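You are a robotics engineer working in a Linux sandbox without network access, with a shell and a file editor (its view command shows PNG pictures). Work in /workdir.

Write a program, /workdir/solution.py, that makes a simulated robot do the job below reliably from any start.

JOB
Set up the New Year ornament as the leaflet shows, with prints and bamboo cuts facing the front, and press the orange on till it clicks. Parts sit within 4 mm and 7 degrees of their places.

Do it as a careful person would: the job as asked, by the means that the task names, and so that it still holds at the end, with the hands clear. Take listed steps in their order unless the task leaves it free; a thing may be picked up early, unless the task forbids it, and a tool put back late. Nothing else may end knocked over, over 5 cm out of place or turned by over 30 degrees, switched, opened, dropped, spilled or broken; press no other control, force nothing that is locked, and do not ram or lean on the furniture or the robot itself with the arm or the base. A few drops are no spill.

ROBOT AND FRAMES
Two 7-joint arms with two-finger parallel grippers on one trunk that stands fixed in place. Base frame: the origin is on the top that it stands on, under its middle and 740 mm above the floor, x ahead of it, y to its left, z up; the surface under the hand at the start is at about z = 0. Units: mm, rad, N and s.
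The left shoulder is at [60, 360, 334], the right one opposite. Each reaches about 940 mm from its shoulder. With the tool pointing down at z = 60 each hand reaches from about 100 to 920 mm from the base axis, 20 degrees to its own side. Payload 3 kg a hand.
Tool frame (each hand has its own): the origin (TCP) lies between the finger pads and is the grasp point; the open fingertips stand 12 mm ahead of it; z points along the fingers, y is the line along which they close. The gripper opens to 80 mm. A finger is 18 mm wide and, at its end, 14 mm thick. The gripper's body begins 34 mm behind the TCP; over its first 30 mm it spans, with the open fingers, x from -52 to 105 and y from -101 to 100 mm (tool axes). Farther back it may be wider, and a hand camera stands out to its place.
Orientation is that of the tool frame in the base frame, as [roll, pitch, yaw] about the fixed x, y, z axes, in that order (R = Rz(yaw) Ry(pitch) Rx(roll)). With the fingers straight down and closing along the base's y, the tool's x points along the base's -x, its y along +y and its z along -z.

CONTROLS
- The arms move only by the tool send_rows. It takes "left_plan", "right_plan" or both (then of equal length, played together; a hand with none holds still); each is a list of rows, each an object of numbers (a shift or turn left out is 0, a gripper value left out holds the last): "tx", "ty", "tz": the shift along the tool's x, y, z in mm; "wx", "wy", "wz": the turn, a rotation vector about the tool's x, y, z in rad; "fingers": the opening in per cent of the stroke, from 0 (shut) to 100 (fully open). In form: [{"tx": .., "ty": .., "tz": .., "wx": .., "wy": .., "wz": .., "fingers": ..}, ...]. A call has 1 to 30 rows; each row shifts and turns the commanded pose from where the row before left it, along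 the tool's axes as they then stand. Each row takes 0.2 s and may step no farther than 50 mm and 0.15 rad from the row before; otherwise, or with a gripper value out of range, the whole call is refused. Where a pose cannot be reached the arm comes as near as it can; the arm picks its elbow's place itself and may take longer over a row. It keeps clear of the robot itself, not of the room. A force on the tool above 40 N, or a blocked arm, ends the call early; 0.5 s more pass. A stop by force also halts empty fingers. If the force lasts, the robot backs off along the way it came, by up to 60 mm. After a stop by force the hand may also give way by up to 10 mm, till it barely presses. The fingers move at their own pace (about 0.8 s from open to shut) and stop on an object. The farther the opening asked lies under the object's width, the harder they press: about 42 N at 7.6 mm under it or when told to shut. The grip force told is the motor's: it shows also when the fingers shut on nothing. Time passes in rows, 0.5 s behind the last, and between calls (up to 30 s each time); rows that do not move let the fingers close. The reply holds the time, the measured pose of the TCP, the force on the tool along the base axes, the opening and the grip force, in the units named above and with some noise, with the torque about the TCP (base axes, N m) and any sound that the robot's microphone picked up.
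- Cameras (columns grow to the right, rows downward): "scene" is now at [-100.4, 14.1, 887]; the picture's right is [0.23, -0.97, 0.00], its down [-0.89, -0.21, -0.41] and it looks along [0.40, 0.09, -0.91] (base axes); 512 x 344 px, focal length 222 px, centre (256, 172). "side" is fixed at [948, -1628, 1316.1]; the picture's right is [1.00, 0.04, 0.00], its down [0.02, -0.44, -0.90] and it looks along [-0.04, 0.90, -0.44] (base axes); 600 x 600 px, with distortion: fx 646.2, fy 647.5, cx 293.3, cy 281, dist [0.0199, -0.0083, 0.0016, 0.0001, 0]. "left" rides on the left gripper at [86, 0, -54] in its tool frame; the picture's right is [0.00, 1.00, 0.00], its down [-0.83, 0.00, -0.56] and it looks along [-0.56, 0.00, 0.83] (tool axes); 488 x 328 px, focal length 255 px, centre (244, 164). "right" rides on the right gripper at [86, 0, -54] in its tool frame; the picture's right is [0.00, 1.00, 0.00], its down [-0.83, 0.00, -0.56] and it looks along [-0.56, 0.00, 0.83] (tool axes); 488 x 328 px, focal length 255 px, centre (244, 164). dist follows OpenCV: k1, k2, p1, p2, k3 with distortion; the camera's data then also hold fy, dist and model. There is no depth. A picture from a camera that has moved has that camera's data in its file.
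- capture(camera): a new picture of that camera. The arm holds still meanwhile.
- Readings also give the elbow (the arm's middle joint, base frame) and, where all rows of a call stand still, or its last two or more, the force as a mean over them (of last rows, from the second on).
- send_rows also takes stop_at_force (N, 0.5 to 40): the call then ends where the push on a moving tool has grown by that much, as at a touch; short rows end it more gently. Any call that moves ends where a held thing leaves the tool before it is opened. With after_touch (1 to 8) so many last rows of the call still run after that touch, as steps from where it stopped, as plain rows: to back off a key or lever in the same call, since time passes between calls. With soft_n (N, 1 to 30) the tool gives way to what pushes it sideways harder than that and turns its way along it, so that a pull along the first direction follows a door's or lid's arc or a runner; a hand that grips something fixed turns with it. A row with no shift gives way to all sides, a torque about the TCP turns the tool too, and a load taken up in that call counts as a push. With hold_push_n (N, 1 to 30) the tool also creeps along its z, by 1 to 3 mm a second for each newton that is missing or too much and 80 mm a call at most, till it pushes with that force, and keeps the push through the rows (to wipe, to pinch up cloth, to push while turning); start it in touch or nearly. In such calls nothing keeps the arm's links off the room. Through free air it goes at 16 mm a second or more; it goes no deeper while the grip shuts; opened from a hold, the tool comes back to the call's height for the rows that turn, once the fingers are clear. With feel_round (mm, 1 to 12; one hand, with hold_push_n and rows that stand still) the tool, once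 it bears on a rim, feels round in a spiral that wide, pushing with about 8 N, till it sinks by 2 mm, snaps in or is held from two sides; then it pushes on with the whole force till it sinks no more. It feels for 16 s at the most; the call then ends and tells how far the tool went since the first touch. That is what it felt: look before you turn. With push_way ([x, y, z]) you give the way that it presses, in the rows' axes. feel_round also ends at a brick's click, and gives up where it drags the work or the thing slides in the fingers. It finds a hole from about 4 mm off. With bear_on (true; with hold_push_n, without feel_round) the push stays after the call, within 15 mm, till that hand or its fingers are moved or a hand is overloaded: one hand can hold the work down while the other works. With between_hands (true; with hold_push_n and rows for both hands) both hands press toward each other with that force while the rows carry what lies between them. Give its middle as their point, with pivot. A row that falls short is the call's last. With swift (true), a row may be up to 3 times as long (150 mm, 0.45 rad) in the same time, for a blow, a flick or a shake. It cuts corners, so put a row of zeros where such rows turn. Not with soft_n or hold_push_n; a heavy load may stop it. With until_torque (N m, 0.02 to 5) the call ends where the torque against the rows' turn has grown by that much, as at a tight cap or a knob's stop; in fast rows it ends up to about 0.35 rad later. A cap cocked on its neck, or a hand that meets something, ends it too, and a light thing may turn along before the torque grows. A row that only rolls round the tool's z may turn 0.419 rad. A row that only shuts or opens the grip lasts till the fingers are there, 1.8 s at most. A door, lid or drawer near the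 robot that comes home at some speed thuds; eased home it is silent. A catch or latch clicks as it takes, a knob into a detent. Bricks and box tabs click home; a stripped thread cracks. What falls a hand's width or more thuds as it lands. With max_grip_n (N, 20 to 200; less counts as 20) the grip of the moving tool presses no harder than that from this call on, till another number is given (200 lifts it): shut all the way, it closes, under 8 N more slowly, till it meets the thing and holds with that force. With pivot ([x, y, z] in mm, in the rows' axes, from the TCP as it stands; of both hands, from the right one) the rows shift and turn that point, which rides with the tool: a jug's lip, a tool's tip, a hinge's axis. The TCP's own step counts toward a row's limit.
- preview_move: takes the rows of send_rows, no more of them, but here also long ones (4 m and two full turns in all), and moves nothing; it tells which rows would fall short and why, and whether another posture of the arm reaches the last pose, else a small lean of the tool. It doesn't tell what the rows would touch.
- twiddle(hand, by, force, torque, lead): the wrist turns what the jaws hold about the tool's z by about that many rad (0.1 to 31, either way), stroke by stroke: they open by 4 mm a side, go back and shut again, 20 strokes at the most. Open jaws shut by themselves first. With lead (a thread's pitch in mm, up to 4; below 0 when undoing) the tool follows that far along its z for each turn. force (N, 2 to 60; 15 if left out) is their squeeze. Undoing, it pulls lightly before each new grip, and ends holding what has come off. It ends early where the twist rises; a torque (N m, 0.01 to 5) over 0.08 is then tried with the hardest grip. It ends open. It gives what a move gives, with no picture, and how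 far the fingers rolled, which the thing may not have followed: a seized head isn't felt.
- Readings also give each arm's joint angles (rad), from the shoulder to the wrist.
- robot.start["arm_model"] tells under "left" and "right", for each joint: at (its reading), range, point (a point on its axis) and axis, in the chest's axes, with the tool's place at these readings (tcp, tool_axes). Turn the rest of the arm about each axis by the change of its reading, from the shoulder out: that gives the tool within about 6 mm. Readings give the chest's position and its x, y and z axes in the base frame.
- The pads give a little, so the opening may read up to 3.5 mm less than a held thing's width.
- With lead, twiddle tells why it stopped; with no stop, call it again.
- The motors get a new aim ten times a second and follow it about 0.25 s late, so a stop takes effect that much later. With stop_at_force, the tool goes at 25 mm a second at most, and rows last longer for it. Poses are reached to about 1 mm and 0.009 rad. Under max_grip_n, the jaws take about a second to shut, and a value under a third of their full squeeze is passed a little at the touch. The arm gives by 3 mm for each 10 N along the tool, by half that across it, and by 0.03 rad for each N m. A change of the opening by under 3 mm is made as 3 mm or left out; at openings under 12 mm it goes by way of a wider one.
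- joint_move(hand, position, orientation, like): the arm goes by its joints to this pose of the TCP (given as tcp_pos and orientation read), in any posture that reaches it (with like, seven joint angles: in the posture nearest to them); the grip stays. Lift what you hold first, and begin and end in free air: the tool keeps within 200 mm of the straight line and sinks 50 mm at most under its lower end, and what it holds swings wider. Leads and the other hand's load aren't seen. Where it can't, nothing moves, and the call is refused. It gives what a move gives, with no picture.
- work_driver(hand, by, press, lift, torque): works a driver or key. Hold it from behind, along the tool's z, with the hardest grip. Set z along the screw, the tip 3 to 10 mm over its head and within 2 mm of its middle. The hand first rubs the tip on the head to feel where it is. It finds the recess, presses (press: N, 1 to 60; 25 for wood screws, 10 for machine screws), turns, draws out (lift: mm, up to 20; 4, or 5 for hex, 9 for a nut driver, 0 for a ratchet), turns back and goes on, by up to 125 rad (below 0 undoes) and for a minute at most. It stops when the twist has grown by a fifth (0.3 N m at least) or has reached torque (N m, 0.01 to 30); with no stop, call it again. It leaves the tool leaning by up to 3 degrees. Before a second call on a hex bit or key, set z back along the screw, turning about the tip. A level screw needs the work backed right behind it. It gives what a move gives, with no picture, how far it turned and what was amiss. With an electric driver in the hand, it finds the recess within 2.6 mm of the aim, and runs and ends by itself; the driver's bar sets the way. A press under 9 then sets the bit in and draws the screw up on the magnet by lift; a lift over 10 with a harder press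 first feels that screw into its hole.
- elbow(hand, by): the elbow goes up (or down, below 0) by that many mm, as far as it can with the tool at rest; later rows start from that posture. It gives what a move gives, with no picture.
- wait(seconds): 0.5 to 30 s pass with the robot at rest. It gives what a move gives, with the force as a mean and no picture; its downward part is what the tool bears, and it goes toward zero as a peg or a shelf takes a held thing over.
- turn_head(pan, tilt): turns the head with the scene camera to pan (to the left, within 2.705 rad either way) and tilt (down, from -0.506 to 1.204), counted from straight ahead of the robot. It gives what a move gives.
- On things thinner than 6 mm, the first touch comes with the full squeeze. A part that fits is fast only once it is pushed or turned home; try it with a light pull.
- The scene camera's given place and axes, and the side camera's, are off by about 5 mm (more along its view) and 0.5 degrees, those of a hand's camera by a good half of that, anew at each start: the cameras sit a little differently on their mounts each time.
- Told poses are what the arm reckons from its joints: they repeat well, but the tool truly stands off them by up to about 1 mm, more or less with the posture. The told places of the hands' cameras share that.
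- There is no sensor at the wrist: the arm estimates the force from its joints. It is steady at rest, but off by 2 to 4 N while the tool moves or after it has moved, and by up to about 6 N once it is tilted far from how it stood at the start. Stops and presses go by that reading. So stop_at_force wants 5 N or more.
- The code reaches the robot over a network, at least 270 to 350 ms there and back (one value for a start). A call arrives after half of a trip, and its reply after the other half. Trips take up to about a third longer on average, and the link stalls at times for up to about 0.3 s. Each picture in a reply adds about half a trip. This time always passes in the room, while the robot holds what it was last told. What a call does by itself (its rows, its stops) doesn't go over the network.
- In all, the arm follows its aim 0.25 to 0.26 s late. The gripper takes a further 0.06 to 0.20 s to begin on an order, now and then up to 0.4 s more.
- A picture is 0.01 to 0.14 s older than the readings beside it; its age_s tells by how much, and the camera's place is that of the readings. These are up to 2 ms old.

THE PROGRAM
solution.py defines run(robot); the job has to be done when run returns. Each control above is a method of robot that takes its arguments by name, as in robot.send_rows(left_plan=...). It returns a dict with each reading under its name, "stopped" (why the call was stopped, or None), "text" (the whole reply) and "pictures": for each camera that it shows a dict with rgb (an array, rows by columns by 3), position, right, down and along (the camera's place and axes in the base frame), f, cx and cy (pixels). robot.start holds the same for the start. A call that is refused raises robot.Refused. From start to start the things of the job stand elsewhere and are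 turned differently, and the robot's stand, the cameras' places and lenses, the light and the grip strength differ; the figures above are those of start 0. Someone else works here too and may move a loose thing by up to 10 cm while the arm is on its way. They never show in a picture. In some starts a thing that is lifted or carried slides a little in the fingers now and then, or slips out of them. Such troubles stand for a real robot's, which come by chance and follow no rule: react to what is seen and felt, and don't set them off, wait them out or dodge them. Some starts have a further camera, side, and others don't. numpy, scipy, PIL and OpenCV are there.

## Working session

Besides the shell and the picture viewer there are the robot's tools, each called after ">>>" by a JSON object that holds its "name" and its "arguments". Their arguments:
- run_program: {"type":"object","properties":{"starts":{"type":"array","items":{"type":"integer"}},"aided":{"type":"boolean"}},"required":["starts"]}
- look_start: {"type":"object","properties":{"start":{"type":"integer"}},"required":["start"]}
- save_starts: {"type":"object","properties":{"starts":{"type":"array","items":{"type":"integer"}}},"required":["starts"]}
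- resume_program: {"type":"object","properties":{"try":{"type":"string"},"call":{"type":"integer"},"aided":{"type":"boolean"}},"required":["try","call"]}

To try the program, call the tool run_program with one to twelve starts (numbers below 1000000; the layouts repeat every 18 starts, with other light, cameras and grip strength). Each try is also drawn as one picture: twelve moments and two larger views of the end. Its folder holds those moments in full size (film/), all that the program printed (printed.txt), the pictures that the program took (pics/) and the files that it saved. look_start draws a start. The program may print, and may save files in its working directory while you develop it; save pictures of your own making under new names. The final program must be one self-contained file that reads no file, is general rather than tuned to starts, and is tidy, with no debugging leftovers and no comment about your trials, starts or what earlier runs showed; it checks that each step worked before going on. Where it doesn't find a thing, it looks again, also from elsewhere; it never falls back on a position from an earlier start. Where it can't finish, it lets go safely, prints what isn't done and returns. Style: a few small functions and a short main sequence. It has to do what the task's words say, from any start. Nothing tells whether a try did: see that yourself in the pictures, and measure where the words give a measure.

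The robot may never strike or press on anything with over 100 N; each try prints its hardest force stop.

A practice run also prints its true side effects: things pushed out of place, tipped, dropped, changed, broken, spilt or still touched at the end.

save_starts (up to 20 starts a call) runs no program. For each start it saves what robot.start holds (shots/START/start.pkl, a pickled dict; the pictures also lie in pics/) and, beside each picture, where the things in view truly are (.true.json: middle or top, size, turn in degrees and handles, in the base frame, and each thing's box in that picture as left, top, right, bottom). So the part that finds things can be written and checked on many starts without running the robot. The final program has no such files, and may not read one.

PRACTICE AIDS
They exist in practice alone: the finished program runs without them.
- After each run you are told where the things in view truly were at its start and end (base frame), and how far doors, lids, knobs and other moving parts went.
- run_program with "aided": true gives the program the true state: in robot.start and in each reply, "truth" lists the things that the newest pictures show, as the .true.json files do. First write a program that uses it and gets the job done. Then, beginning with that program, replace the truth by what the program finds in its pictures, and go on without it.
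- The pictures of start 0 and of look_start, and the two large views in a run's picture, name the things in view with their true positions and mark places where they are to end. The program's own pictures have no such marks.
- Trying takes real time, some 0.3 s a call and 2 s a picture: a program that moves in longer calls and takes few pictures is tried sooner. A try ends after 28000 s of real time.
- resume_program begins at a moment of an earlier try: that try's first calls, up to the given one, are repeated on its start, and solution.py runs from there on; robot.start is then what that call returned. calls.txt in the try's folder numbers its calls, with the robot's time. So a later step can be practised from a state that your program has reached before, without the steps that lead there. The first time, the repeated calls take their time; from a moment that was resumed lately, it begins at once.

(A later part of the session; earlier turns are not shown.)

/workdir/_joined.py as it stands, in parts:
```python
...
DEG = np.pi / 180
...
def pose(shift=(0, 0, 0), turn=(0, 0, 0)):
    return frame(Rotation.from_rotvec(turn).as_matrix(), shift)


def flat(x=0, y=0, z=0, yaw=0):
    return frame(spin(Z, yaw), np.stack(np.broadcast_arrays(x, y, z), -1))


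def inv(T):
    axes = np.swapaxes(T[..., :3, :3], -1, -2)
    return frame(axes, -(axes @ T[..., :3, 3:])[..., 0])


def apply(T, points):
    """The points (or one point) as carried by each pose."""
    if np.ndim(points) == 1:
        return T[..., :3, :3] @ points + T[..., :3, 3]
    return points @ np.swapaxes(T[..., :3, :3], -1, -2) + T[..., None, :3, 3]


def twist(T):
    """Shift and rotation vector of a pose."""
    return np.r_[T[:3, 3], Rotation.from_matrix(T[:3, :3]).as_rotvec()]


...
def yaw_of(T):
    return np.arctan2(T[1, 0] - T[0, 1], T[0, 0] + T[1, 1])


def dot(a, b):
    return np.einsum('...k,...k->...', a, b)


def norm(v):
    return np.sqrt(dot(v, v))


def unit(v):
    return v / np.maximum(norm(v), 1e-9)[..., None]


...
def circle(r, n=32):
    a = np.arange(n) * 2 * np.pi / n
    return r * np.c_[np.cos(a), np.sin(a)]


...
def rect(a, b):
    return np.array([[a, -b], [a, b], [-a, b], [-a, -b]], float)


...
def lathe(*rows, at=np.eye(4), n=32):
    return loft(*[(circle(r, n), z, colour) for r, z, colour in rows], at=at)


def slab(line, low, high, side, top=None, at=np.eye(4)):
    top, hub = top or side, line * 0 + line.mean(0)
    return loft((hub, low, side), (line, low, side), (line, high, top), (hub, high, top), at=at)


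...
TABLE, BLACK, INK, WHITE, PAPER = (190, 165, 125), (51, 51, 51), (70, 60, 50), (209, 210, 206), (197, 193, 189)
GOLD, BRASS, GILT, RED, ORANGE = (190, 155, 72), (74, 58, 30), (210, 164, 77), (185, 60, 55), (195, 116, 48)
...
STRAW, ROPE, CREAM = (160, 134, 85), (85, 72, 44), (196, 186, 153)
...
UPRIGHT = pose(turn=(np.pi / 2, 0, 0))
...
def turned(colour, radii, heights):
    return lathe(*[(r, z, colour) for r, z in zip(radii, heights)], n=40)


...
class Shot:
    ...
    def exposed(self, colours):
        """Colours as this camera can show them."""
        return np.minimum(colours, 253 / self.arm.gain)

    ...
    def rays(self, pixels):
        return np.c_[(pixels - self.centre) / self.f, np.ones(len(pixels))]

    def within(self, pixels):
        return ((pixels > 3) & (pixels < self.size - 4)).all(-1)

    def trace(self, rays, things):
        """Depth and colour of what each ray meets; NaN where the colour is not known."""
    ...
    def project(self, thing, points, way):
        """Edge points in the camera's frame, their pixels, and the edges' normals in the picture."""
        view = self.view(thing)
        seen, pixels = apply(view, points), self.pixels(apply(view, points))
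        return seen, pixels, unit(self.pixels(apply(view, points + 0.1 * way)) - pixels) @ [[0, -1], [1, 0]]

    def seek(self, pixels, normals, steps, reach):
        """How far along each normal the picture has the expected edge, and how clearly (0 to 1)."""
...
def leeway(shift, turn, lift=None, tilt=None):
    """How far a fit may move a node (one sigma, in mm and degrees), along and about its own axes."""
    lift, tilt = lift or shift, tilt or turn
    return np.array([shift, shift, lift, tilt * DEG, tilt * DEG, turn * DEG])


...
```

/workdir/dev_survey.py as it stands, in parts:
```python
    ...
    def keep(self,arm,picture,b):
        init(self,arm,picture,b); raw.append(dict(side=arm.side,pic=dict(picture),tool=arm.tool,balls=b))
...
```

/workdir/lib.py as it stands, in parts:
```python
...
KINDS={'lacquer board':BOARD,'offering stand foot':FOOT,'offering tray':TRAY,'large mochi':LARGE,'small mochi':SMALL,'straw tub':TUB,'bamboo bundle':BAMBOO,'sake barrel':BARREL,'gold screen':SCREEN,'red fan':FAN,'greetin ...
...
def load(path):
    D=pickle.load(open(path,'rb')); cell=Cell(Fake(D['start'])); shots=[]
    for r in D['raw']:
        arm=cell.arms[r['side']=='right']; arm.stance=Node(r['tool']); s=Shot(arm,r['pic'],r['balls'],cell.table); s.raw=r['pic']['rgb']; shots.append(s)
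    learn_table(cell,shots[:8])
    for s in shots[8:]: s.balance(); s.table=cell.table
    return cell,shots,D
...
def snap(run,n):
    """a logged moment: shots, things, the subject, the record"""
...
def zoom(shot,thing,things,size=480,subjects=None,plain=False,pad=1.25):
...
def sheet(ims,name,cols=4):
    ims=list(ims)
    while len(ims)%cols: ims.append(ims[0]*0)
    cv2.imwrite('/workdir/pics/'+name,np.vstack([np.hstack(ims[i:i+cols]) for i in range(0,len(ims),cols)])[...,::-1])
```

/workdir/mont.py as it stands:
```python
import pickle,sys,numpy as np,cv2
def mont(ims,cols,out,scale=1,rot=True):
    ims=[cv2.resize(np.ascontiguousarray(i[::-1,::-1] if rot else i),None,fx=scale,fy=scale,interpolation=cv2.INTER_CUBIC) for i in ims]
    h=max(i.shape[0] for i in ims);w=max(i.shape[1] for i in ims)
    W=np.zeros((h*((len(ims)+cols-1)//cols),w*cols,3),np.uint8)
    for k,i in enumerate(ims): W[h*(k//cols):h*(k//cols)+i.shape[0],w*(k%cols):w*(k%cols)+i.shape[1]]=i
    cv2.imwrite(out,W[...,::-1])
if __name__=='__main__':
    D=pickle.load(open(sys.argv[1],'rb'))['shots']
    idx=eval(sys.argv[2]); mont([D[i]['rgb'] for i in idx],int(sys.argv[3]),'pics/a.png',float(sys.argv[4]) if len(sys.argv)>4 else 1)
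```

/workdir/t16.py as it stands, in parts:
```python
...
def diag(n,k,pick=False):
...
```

View /workdir/pics/show.png

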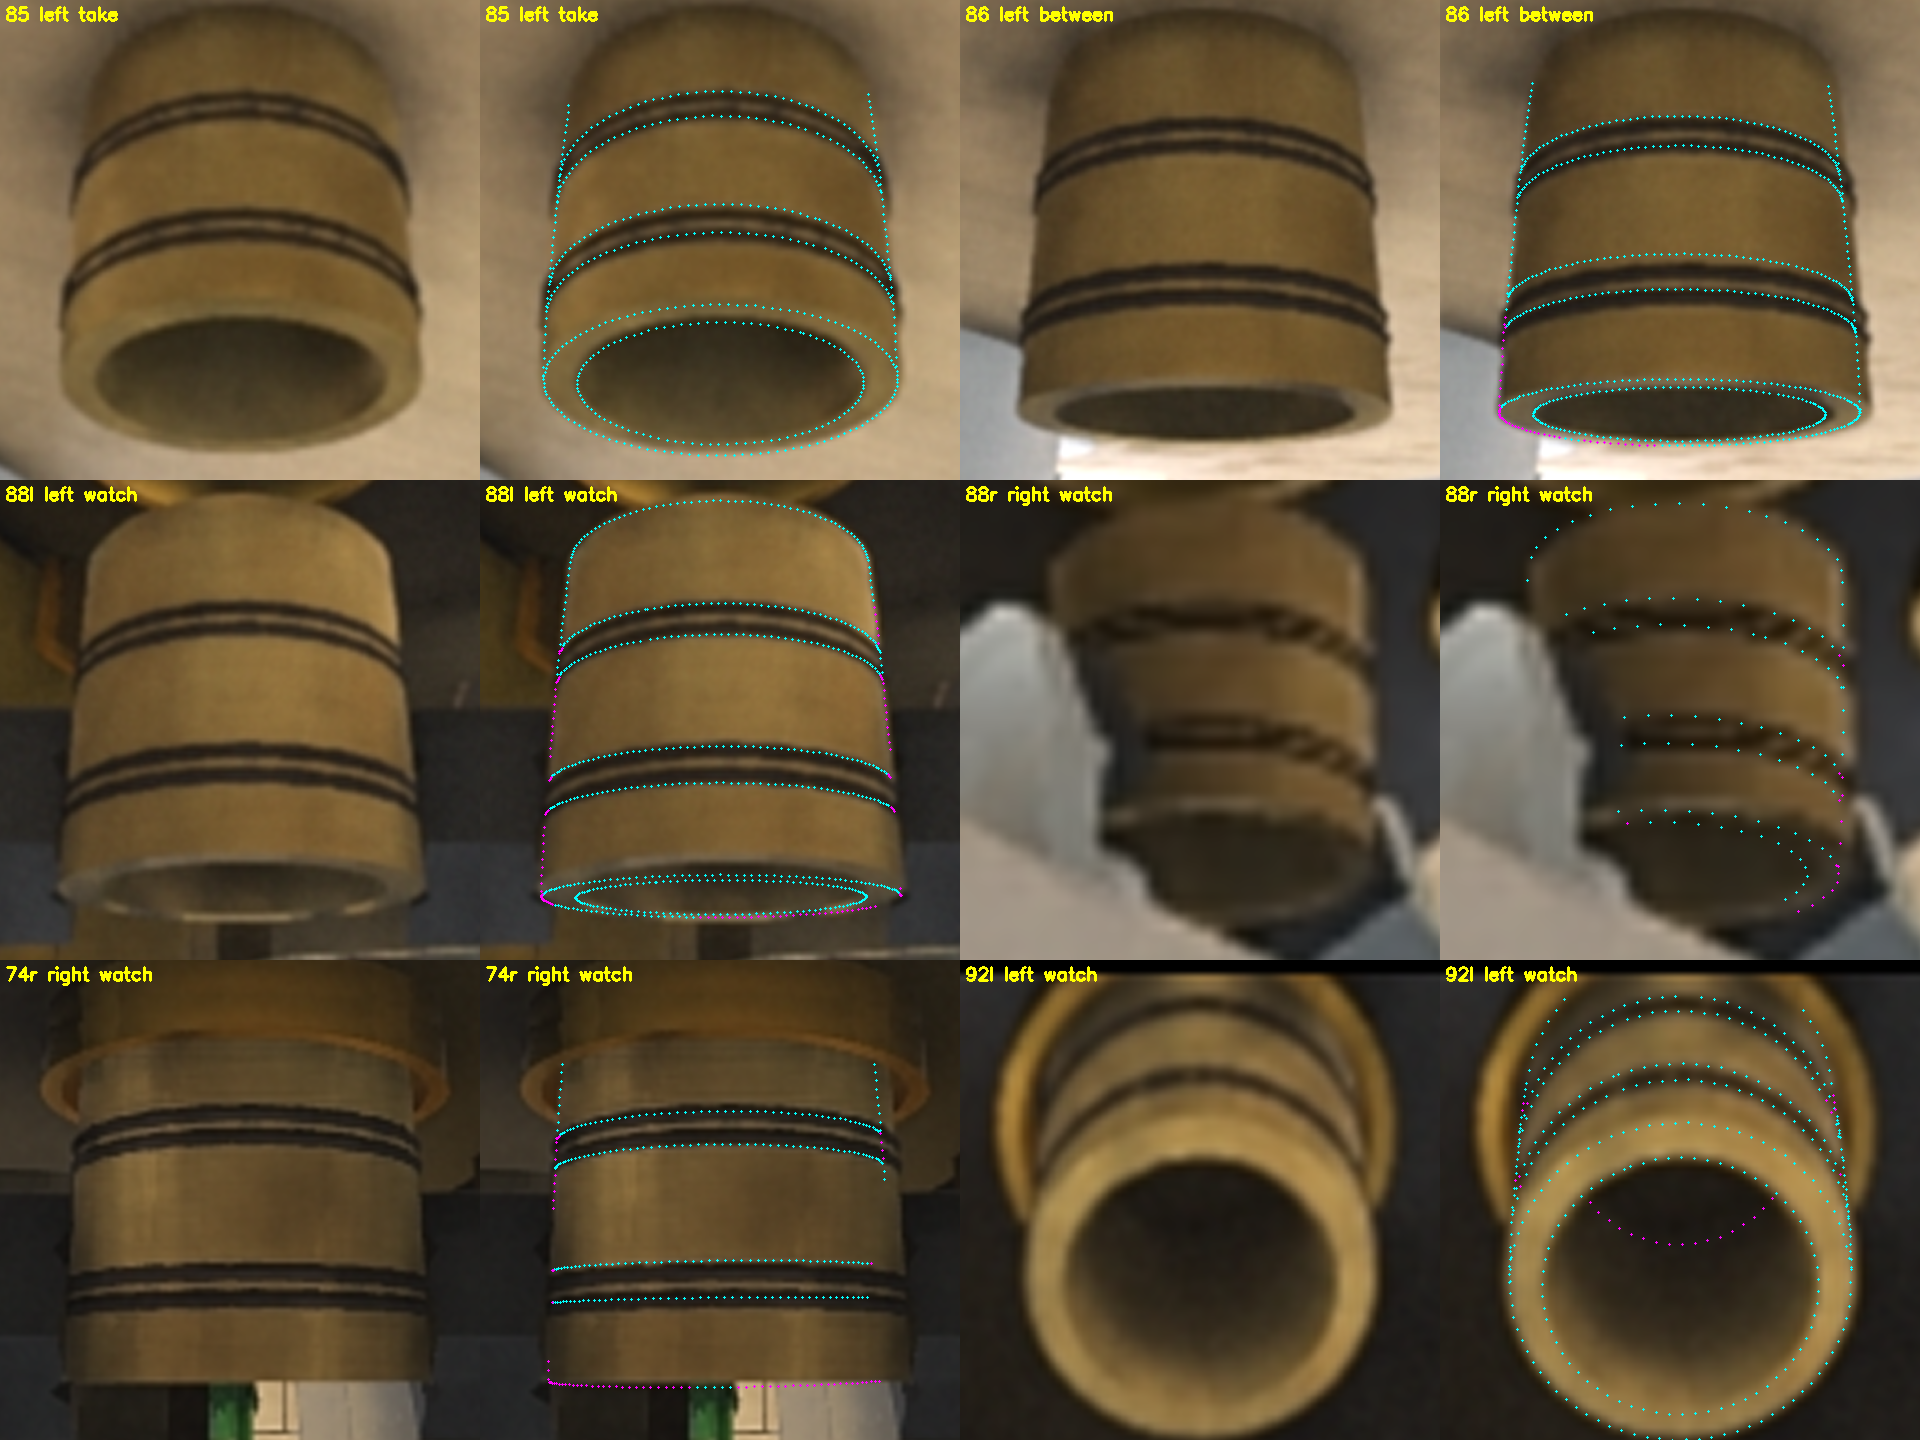

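```bash
cd /workdir && for d in runs/018* runs/019* runs/020*; do echo $d $(ls $d/s*.pkl 2>/dev/null | wc -l); done; df -h /workdir | tail -1; du -sh runs; python - <<'E'
import pickle
D=pickle.load(open('/workdir/runs/020_start4/s092.pkl','rb'))
for t in D['truth']: print(t)
E
```

```text
runs/018_start4 29
runs/018_start6 25
runs/019_start10 0
runs/019_start11 0
runs/019_start13 0
runs/019_start15 0
runs/019_start16 0
runs/019_start17 0
runs/019_start24 0
runs/019_start27 0
runs/019_start6 0
runs/019_start7 0
runs/019_start8 0
runs/019_start9 0
runs/020_start1 14
runs/020_start10 23
runs/020_start13 22
runs/020_start4 83
runs/020_start8 23
/dev/vda        252G  2.6G   79G   4% /
813M	runs
{'name': 'lacquer board', 'centre': [353.0, 9.0, 16.0], 'size': [276.0, 164.0, 32.0], 'yaw': -87.0, 'tilt': 0, 'foot_top_z': [0.0, 32.0]}
{'name': 'offering stand foot', 'centre': [353.0, 10.0, 36.0], 'size': [54.0, 54.0, 44.0], 'yaw': -87.0, 'tilt': 0, 'foot_top_z': [14.0, 58.0]}
{'name': 'offering tray', 'centre': [353.0, 10.0, 65.0], 'size': [100.0, 100.0, 29.0], 'yaw': -87.0, 'tilt': 0, 'foot_top_z': [51.0, 80.0]}
{'name': 'large mochi', 'centre': [349.0, 11.0, 79.0], 'size': [58.0, 58.0, 34.0], 'yaw': 58.0, 'tilt': 0, 'foot_top_z': [62.0, 96.0]}
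{'name': 'small mochi', 'centre': [348.0, 10.0, 102.0], 'size': [46.0, 46.0, 29.0], 'yaw': -154.0, 'tilt': 0, 'foot_top_z': [88.0, 117.0]}
{'name': 'straw tub', 'centre': [365.0, 111.0, 31.0], 'size': [34.0, 34.0, 34.0], 'yaw': -110.0, 'tilt': 0, 'foot_top_z': [14.0, 48.0]}
{'name': 'bamboo bundle', 'centre': [330.0, -242.0, 50.0], 'size': [23.0, 23.0, 100.0], 'yaw': -43.0, 'tilt': 0, 'foot_top_z': [0.0, 100.0]}
{'name': 'straw tub', 'centre': [376.0, -90.0, 31.0], 'size': [34.0, 34.0, 34.0], 'yaw': 8.0, 'tilt': 0, 'foot_top_z': [14.0, 48.0]}
{'name': 'bamboo bundle', 'centre': [446.0, -254.0, 50.0], 'size': [23.0, 23.0, 100.0], 'yaw': -94.0, 'tilt': 0, 'foot_top_z': [0.0, 100.0]}
{'name': 'sake barrel', 'centre': [392.0, -361.0, 18.0], 'size': [32.0, 32.0, 36.0], 'yaw': -64.0, 'tilt': 0, 'foot_top_z': [0.0, 36.0]}
{'name': 'gold screen', 'centre': [426.0, 13.0, 77.0], 'size': [200.0, 4.0, 125.0], 'yaw': -87.0, 'tilt': 3, 'foot_top_z': [14.0, 139.0]}
{'name': 'red fan', 'centre': [394.0, 12.0, 115.0], 'size': [95.0, 4.0, 106.0], 'yaw': -87.0, 'tilt': 3, 'foot_top_z': [62.0, 168.0]}
{'name': 'greeting plaque', 'centre': [533.0, -387.0, 41.0], 'size': [26.0, 5.0, 66.0], 'yaw': -78.0, 'tilt': 0, 'foot_top_z': [8.0, 74.0]}
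{'name': 'toy orange', 'centre': [348.0, 10.0, 121.0], 'size': [31.0, 31.0, 25.0], 'yaw': -68.0, 'tilt': 0, 'foot_top_z': [109.0, 133.0]}
{'name': 'ornament holder', 'centre': [550.0, -322.0, 14.0], 'size': [260.0, 90.0, 28.0], 'yaw': -78.0, 'tilt': 0, 'foot_top_z': [0.0, 28.0]}
{'name': 'leaflet', 'centre': [672.0, 174.0, 133.0], 'size': [420.0, 193.0, 265.0], 'yaw': -87.0, 'tilt': 0, 'foot_top_z': [0.0, 265.0]}
```

```bash
cd /workdir && cat > refine.py <<'E'
"""bundle adjustment of a part's dimensions over logged snapshots"""
from lib import *
TN={k.name:n for n,k in KINDS.items()}
class Light(Shape):
    def scatter(s,*a): pass
def outline2(s,thing,things):
    view,shape=s.view(thing),thing.shape
    ends=apply(view,shape.ends.reshape(-1,3)).reshape(-1,2,3)
    facing=dot(shape.sides@view[:3,:3].T,ends.mean(1)[:,None])<0
    edges=np.flatnonzero(facing.any(1)&shape.marked|(facing[:,0]!=facing[:,1]))
    lengths=norm(ends[edges,1]-ends[edges,0])/np.maximum(ends[edges,:,2].mean(1),80)*s.f
    run,step=np.r_[0,np.cumsum(lengths)],max(2,lengths.sum()/1200)
    marks=np.arange(step/2,run[-1],step); k=np.searchsorted(run,marks)-1
    e,fr=edges[k],((marks-run[k])/lengths[k])[:,None]
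    points=shape.ends[e,0]*(1-fr)+shape.ends[e,1]*fr; way=unit(shape.ends[e,1]-shape.ends[e,0])
    sn,px,nr=s.project(thing,points,way); keep=s.within(px)&(sn[:,2]>25)
    e,fr,points,way,sn,px,nr=(a[keep] for a in (e,fr,points,way,sn,px,nr))
    depth,colour=s.trace(s.rays(np.vstack([px+k*nr for k in (0,-.7,.7)])),things)
    keep,(_,b,a)=np.split(depth,3)[0]>sn[:,2]-.6,np.split(s.exposed(colour),3)
    return e[keep],fr[keep],points[keep],way[keep],(a-b)[keep]
def groups(name,pattern='0[2-9]*',held=True,limit=40):
    out=[]
    for run in sorted(glob.glob('/workdir/runs/'+pattern)):
        if not os.path.exists(run+'/log.txt'): continue
        last=None
        for line in open(run+'/log.txt'):
            w=line.split()
            if ' merit ' not in line or not ' '.join(w[3:]).startswith(name+' '): continue
            n=int(w[0]); shots,things,t,D=snap(os.path.basename(run),n); load=any(s.rec['load'] for s in shots)
            u=min([u for u in D['truth'] if u['name']==TN[name]],key=lambda u:norm(u['centre']-apply(t.T,t.shape.middle)))
            if norm(u['centre']-apply(t.T,t.shape.middle))>6 or u['tilt']>0 or (load and not held): continue
            if last and not load and last['u']==u and not last['load']: last['shots']+=shots; continue
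            t.T=flat(*u['centre'][:2],u['centre'][2]-u['size'][2]/2 if load else u['foot_top_z'][0],u['yaw']*DEG if t.kind.period else yaw_of(t.T))
            if t.kind.period==90: t.T=t.T
            last=dict(shots=shots,things=things,t=t,u=u,load=load,tag='%s %d'%(os.path.basename(run),n),T0=t.T.copy()); out.append(last)
    still=[g for g in out if not g['load']]; rest=[g for g in out if g['load']]
    return still[:limit]+rest[::max(1,len(rest)//12)]
def refine(G,builder,theta,sigma=1.,reaches=(3,2,1.5,1.2,1.2),quiet=False):
    names=list(theta); th0=np.array([theta[n] for n in names],float); th=th0.copy(); P=len(th)
    sig=np.array([sigma.get(n,1) if isinstance(sigma,dict) else sigma for n in names])
    mk=lambda v:Light(*builder(**dict(zip(names,v))))
    for reach in reaches:
        shape=mk(th); D=np.array([(mk(th+.01*e).ends-shape.ends)/.01 for e in np.eye(P)])
        H=np.diag(sig**-2.); b=(th0-th)/sig**2; keep=[]; res=[]
        for g in G:
            t=g['t']; t.shape=shape; n=6+6*len(g['shots']); Js,os_,ws=[],[],[]
            for i,s in enumerate(g['shots']):
                if not hasattr(s,'T0'): s.T0=s.stance.T.copy()
                e,fr,points,way,steps=outline2(s,t,g['things'])
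                if not len(e): continue
                sn,px,nr=s.project(t,points,way); off,w=s.seek(px,nr,steps,reach)
                pull=np.c_[nr,-dot(nr,sn[:,:2])/sn[:,2]]*s.f/sn[:,2:]; J=np.zeros((len(e),P+n)); V=s.view(t)
                J[:,:P]=np.einsum('pnk,nk->np',D[:,e,0]*(1-fr)+D[:,e,1]*fr,pull@V[:3,:3])
                J[:,P:P+6]=np.c_[pull@V[:3,:3],np.cross(sn-V[:3,3],pull)@V[:3,:3]]
                V=inv(s.arm.mount.T); J[:,P+6+6*i:P+12+6*i]=-np.c_[pull@V[:3,:3],np.cross(sn-V[:3,3],pull)@V[:3,:3]]
                w=w/(1+(off/(reach/3))**2)*np.where(norm(steps)>45,1,.3); Js.append(J); os_.append(off); ws.append(w); res.append(off[(w>0)&(norm(steps)>45)])
            J,off,w=map(np.concatenate,(Js,os_,ws)); A=J.T*w@J; c=J.T*w@off
            sg=np.concatenate([leeway(.35,.35,.4 if g['load'] else .03,.3 if g['load'] else .02)]+[leeway(.4,.08)]*len(g['shots']))
            mv=np.concatenate([twist(inv(g['T0'])@t.T)]+[twist(inv(s.T0)@s.stance.T) for s in g['shots']])
            K=np.linalg.inv(A[P:,P:]+np.diag(sg**-2.)); c2=c[P:]-mv/sg**2
            H+=A[:P,:P]-A[:P,P:]@K@A[P:,:P]; b+=c[:P]-A[:P,P:]@K@c2; keep.append((K,c2,A[P:,:P]))
        d=np.linalg.solve(H,b); th+=d
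        for g,(K,c2,B) in zip(G,keep):
            for node,st in zip([g['t']]+[s.stance for s in g['shots']],(K@(c2-B@d)).reshape(-1,2,3)): node.T=node.T@pose(*st)
        r=np.concatenate(res)
    for g in G: g['t'].shape=mk(th)
    print('within 1px %.2f, 0.5px %.2f'%((abs(r)<1).mean(),(abs(r)<.5).mean()),len(G),'groups;',' '.join('%s=%.2f(%.2f)'%x for x in zip(names,th,np.sqrt(np.diag(np.linalg.inv(H))))))
    return dict(zip(names,th))
def view(G,count=6,size=480,pad=1.05,skip=0):
    L=sorted([(apply(s.view(g['t']),g['t'].shape.middle)[2],i,j) for i,g in enumerate(G) for j,s in enumerate(g['shots'])])[skip:]
    L=[L[int(k)] for k in np.linspace(0,len(L)*.8,count)]; ims=[]
    for d,i,j in L:
        g=G[i]
        for plain in (True,False):
            im=zoom(g['shots'][j],g['t'],g['things'],size,plain=plain,pad=pad); cv2.putText(im,'%s d%.0f'%(g['tag'],d),(5,20),0,.6,(255,255,0),2); ims.append(im)
    sheet(ims,'show.png',cols=1920//size)
E
cat > r1.py <<'E'
from refine import *
G=groups('tub')
def tub(r,rb,h,ri,z1,z2,sep,w,rr):
    rows=[(0,0,STRAW),(rb,0,STRAW)]
    for z in (z1,z1+sep,z2,z2+sep): rows+=[(r+rr,z-w/2,(60,50,35)),(r+rr,z+w/2,STRAW)]
    return [lathe(*rows,(r,h,STRAW),(ri,h,ROPE),(ri,5,(46,37,23)),(0,5,ROPE))]
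th=refine(G,tub,dict(r=17,rb=17,h=34,ri=13.8,z1=11.6,z2=24.6,sep=1.8,w=1.1,rr=.2),reaches=(2,1.5,1.2,1.2,1,1))
view(G)
E
export OMP_NUM_THREADS=1 OPENBLAS_NUM_THREADS=1; time python r1.py
```

```text
within 1px 0.95, 0.5px 0.76 7 groups; r=17.10(0.04) rb=16.56(0.07) h=33.76(0.06) ri=13.66(0.03) z1=11.41(0.06) z2=24.42(0.06) sep=1.35(0.03) w=1.34(0.03) rr=0.17(0.04)
real	0m3.523s
user	0m2.507s
sys	0m0.227s
```

View /workdir/pics/show.png

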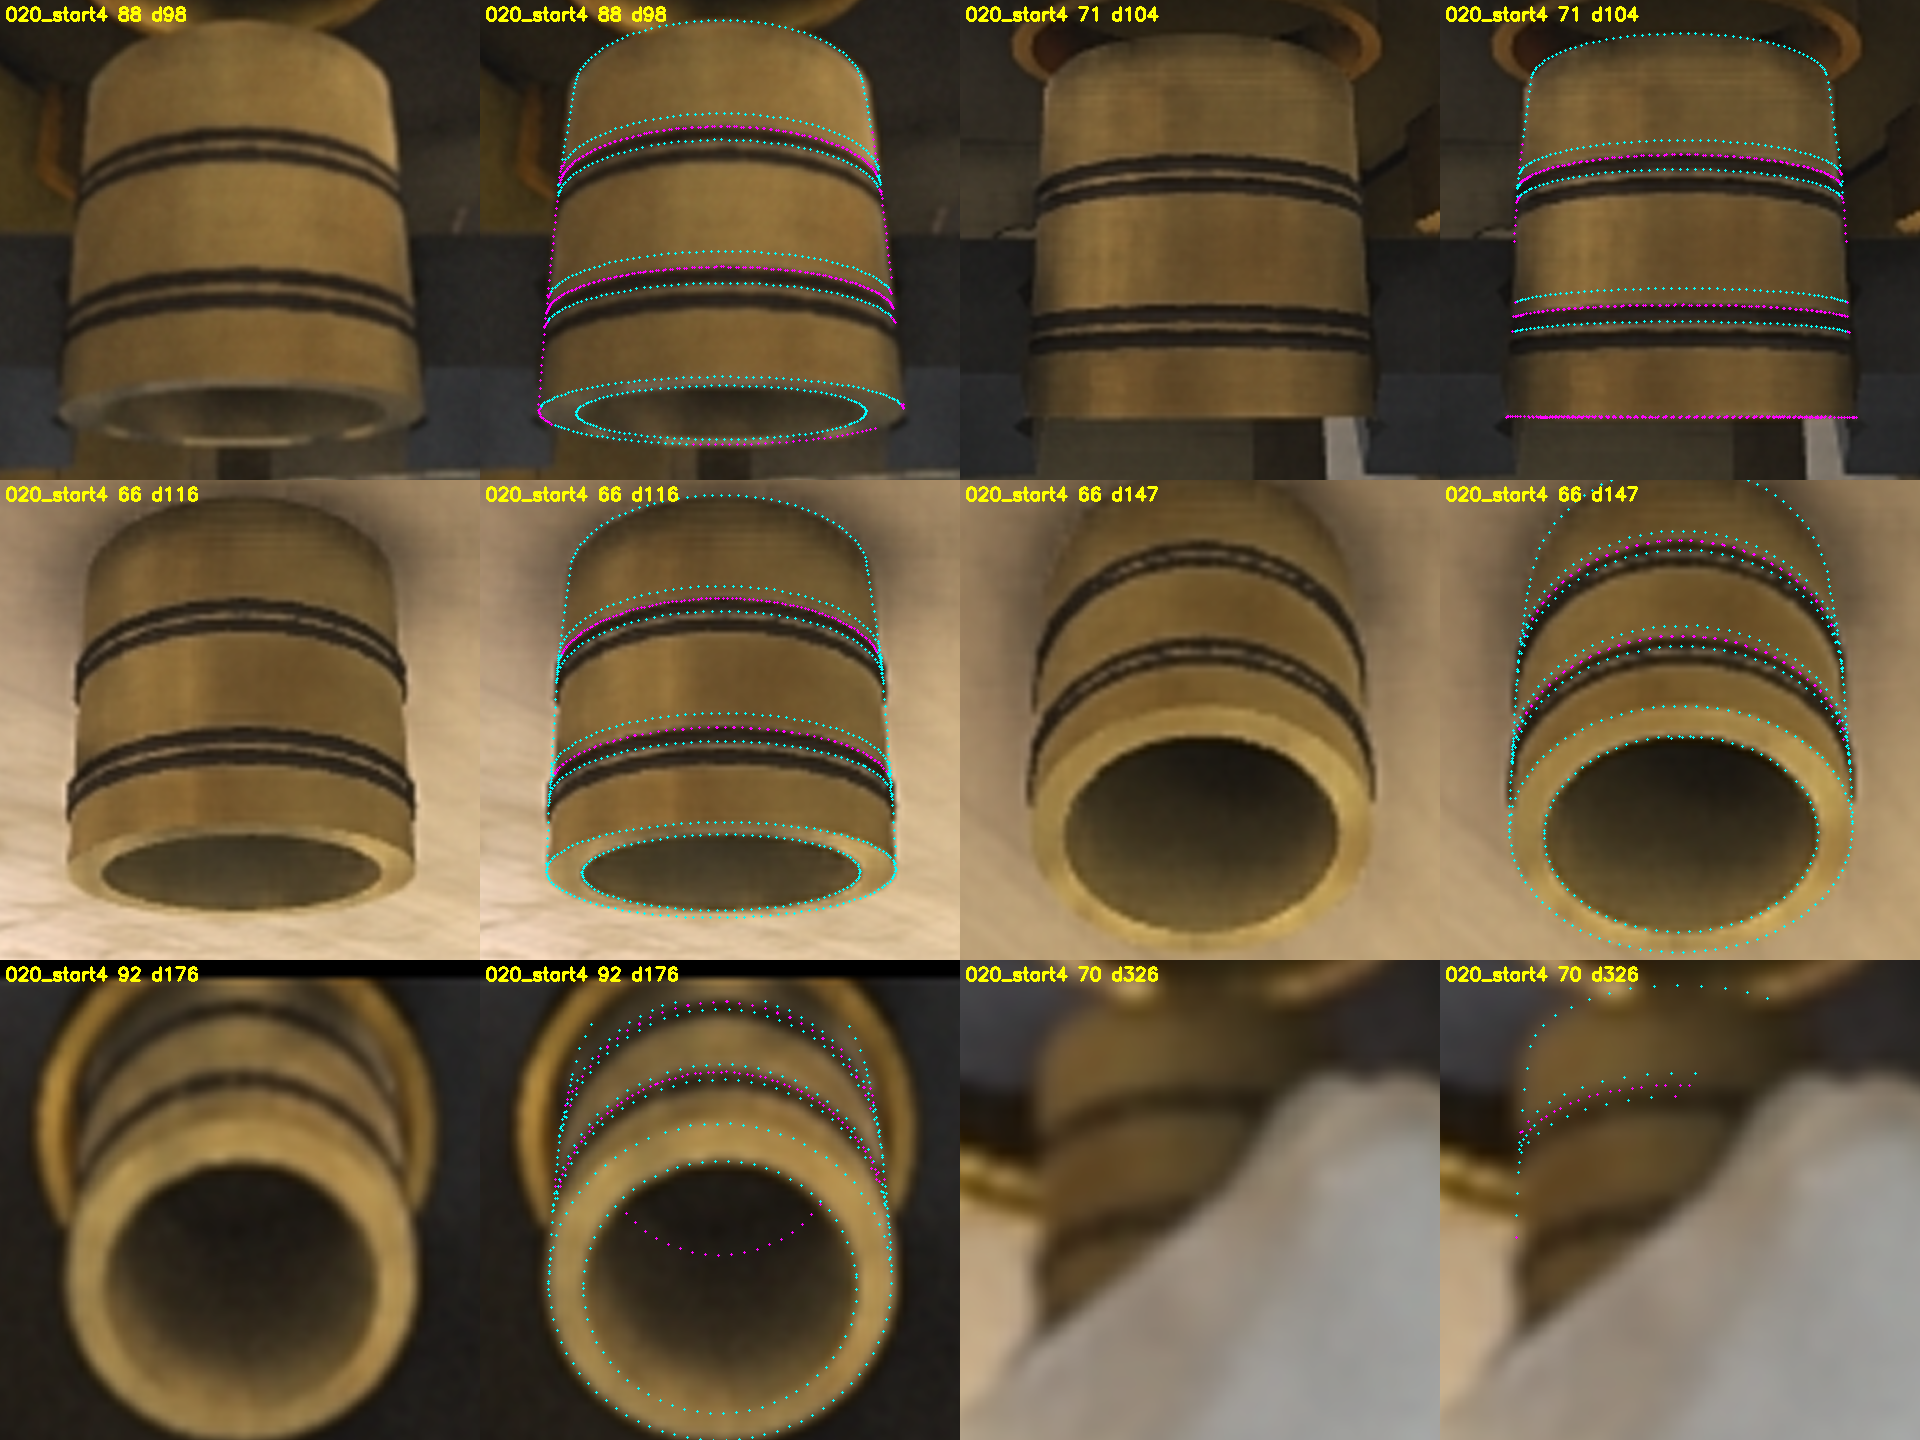

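```bash
cd /workdir && cat > r1.py <<'E'
from refine import *
G=groups('tub')
def tub(r,rb,h,ri,z1,z2,w,rr):
    rows=[(0,0,STRAW),(rb,0,STRAW)]
    for z in (z1,z2): rows+=[(r+rr,z-w/2,ROPE),(r+rr,z+w/2,STRAW)]
    return [lathe(*rows,(r,h,STRAW),(ri,h,ROPE),(ri,5,(46,37,23)),(0,5,ROPE))]
th=refine(G,tub,dict(r=17,rb=17,h=34,ri=13.8,z1=13.6,z2=26.5,w=3.1,rr=.2),reaches=(2,1.5,1.2,1.2,1,1))
G=groups('screen')
def screen(a,t,h,ga,g0,g1,gt,cx,cz,cr):
    return [slab(rect(a,t),0,h,(115,95,78),INK),slab(rect(ga,(g1-g0)/2)+[0,(g0+g1)/2],0,gt,GILT,at=UPRIGHT),slab(circle(cr,16)+[cx,cz],2,gt+.2,RED,at=UPRIGHT)]
refine(G,screen,dict(a=100,t=2,h=125,ga=97.6,g0=2.5,g1=122.5,gt=2.2,cx=64.3,cz=102.5,cr=12.4))
view(G)
E
export OMP_NUM_THREADS=1 OPENBLAS_NUM_THREADS=1; time python r1.py
```

```text
within 1px 0.98, 0.5px 0.88 7 groups; r=17.11(0.04) rb=16.62(0.06) h=33.72(0.06) ri=13.67(0.03) z1=13.74(0.05) z2=26.75(0.06) w=3.43(0.02) rr=0.15(0.04)
within 1px 0.98, 0.5px 0.93 18 groups; a=99.68(0.11) t=1.87(0.01) h=124.54(0.12) ga=97.66(0.15) g0=2.25(0.25) g1=121.98(0.15) gt=1.69(0.15) cx=64.31(0.25) cz=101.84(0.21) cr=12.03(0.14)
real	0m5.942s
user	0m5.269s
sys	0m0.456s
```

View /workdir/pics/show.png

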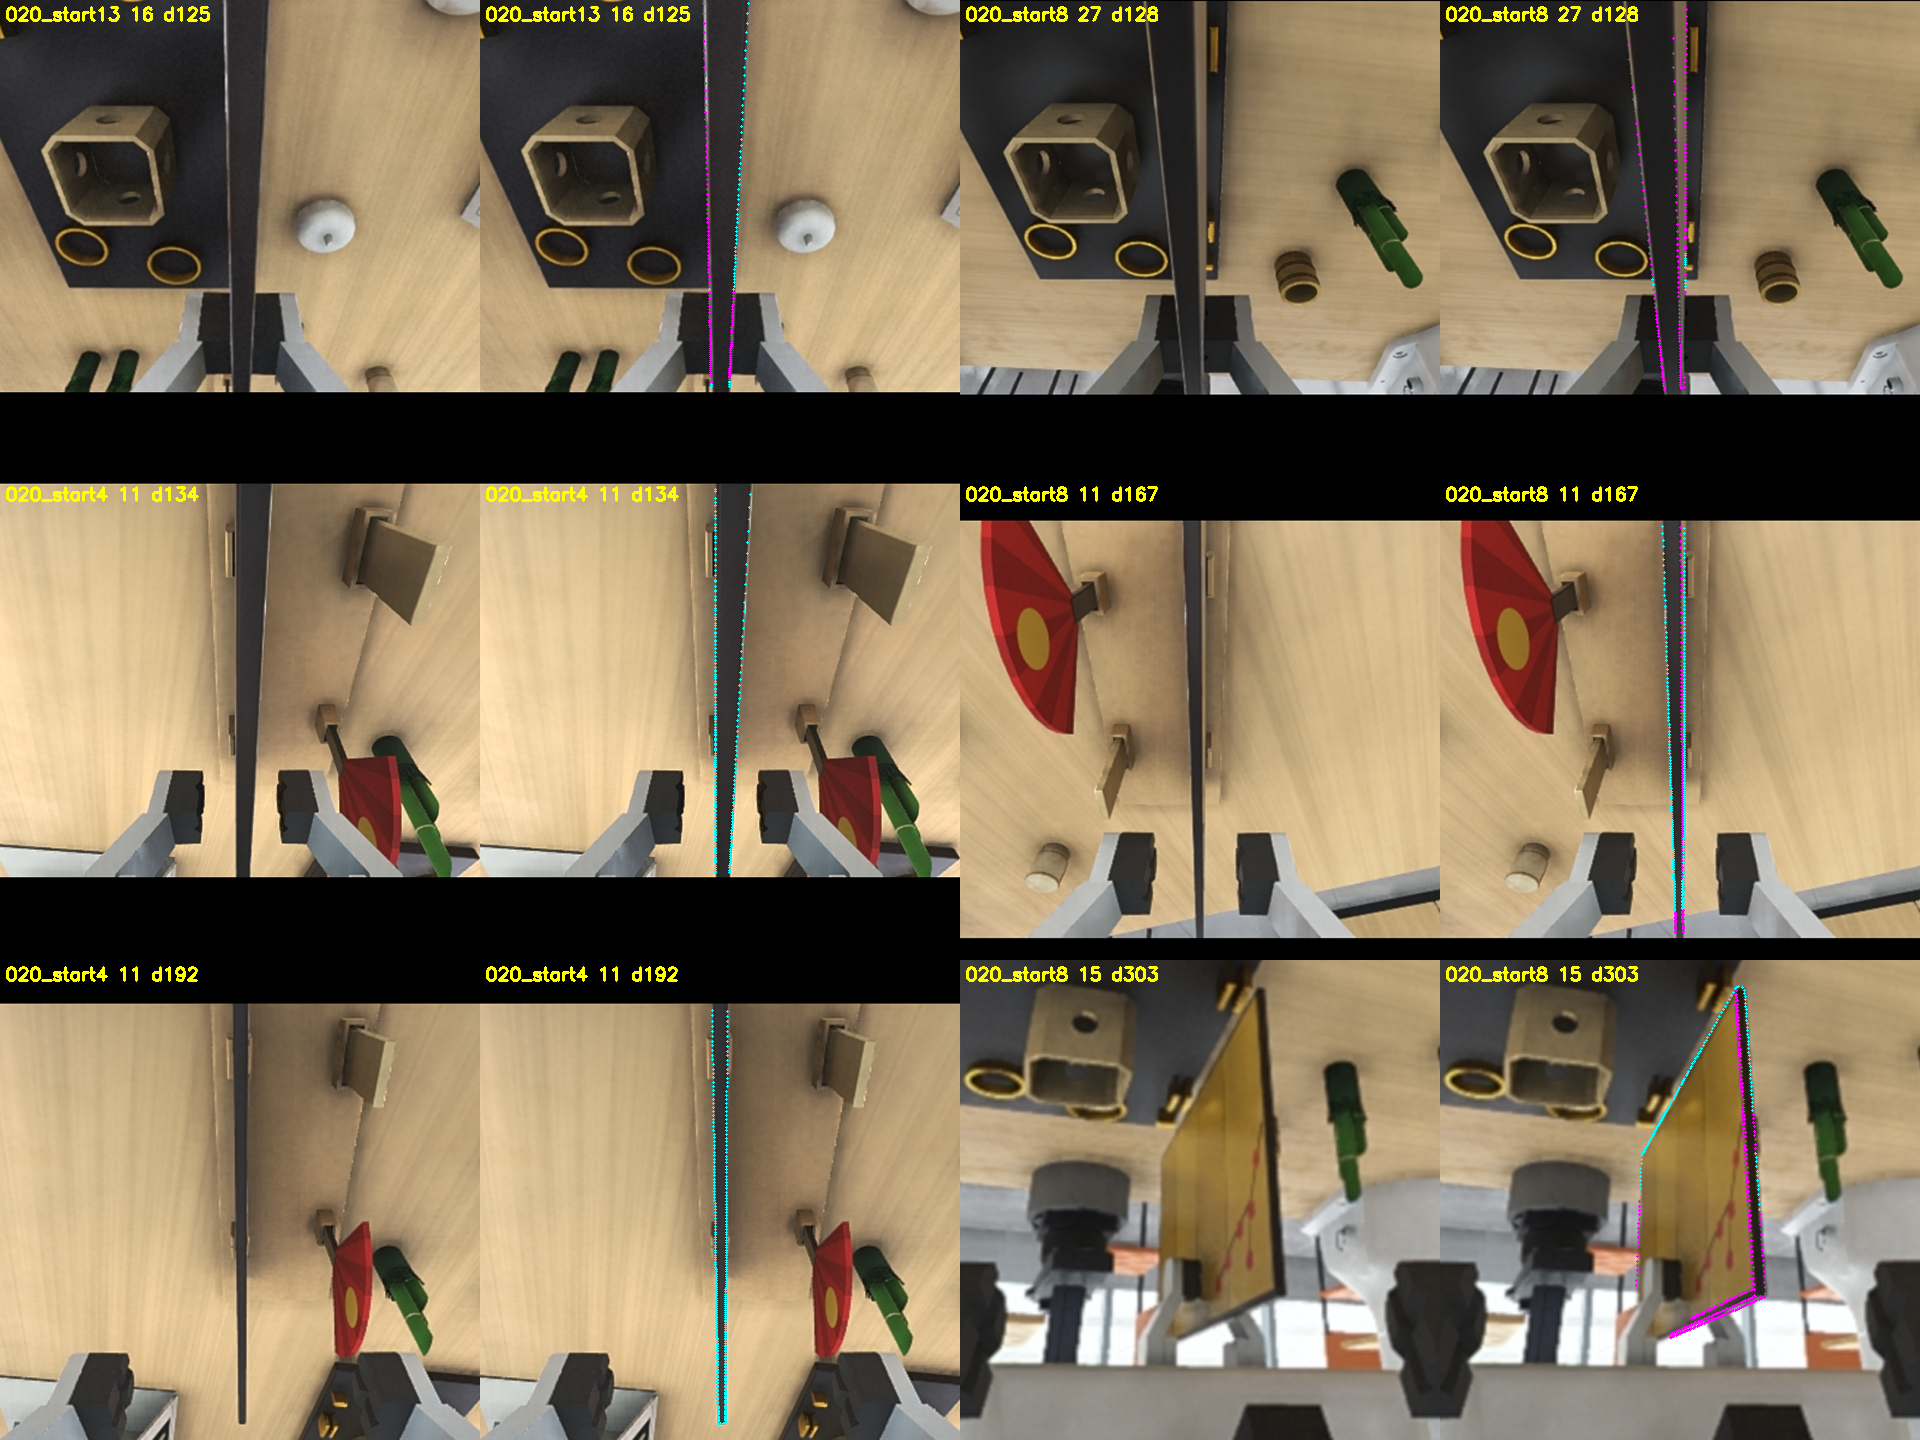

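```bash
cd /workdir && cat > r2.py <<'E'
from refine import *
def prof(colour,R,H,n=40):
    th={f'r{i}':r for i,r in enumerate(R)}|{f'z{i}':z for i,z in enumerate(H)}
    return th
G=groups('large mochi','0[12][089]*')
def mochi(r,zc,hb,ht,rb,rt,pb,pt,pr,ph):
    a=np.linspace(0,np.pi/2,7)
    low=[(rb+(r-rb)*np.sin(t)**pb,zc-zc*np.cos(t)**pb+hb*0) for t in a[:-1]] 
    up=[(rt+(r-rt)*max(np.cos(t),0)**pt,zc+(ht-zc)*np.sin(t)**pt) for t in a]
    R,H=zip((7,0),*low,*up,(pr,ht),(pr,ph),(0,ph))
    return [turned(WHITE,R,H)]
th=refine(G,mochi,dict(r=29,zc=11,hb=0,ht=26,rb=20,rt=12,pb=1,pt=1,pr=4.8,ph=34),dict(pb=.2,pt=.2,rb=3,rt=3,zc=2),reaches=(3,3,2,2,1.5,1.5,1.5))
view(G)
E
export OMP_NUM_THREADS=1 OPENBLAS_NUM_THREADS=1; time python r2.py
```

```text
within 1px 0.78, 0.5px 0.65 9 groups; r=28.74(0.06) zc=8.05(0.45) hb=0.00(1.00) ht=25.59(0.17) rb=21.89(0.96) rt=13.07(0.59) pb=1.05(0.10) pt=0.75(0.02) pr=4.61(0.04) ph=33.93(0.17)
real	0m2.490s
user	0m2.339s
sys	0m0.127s
```

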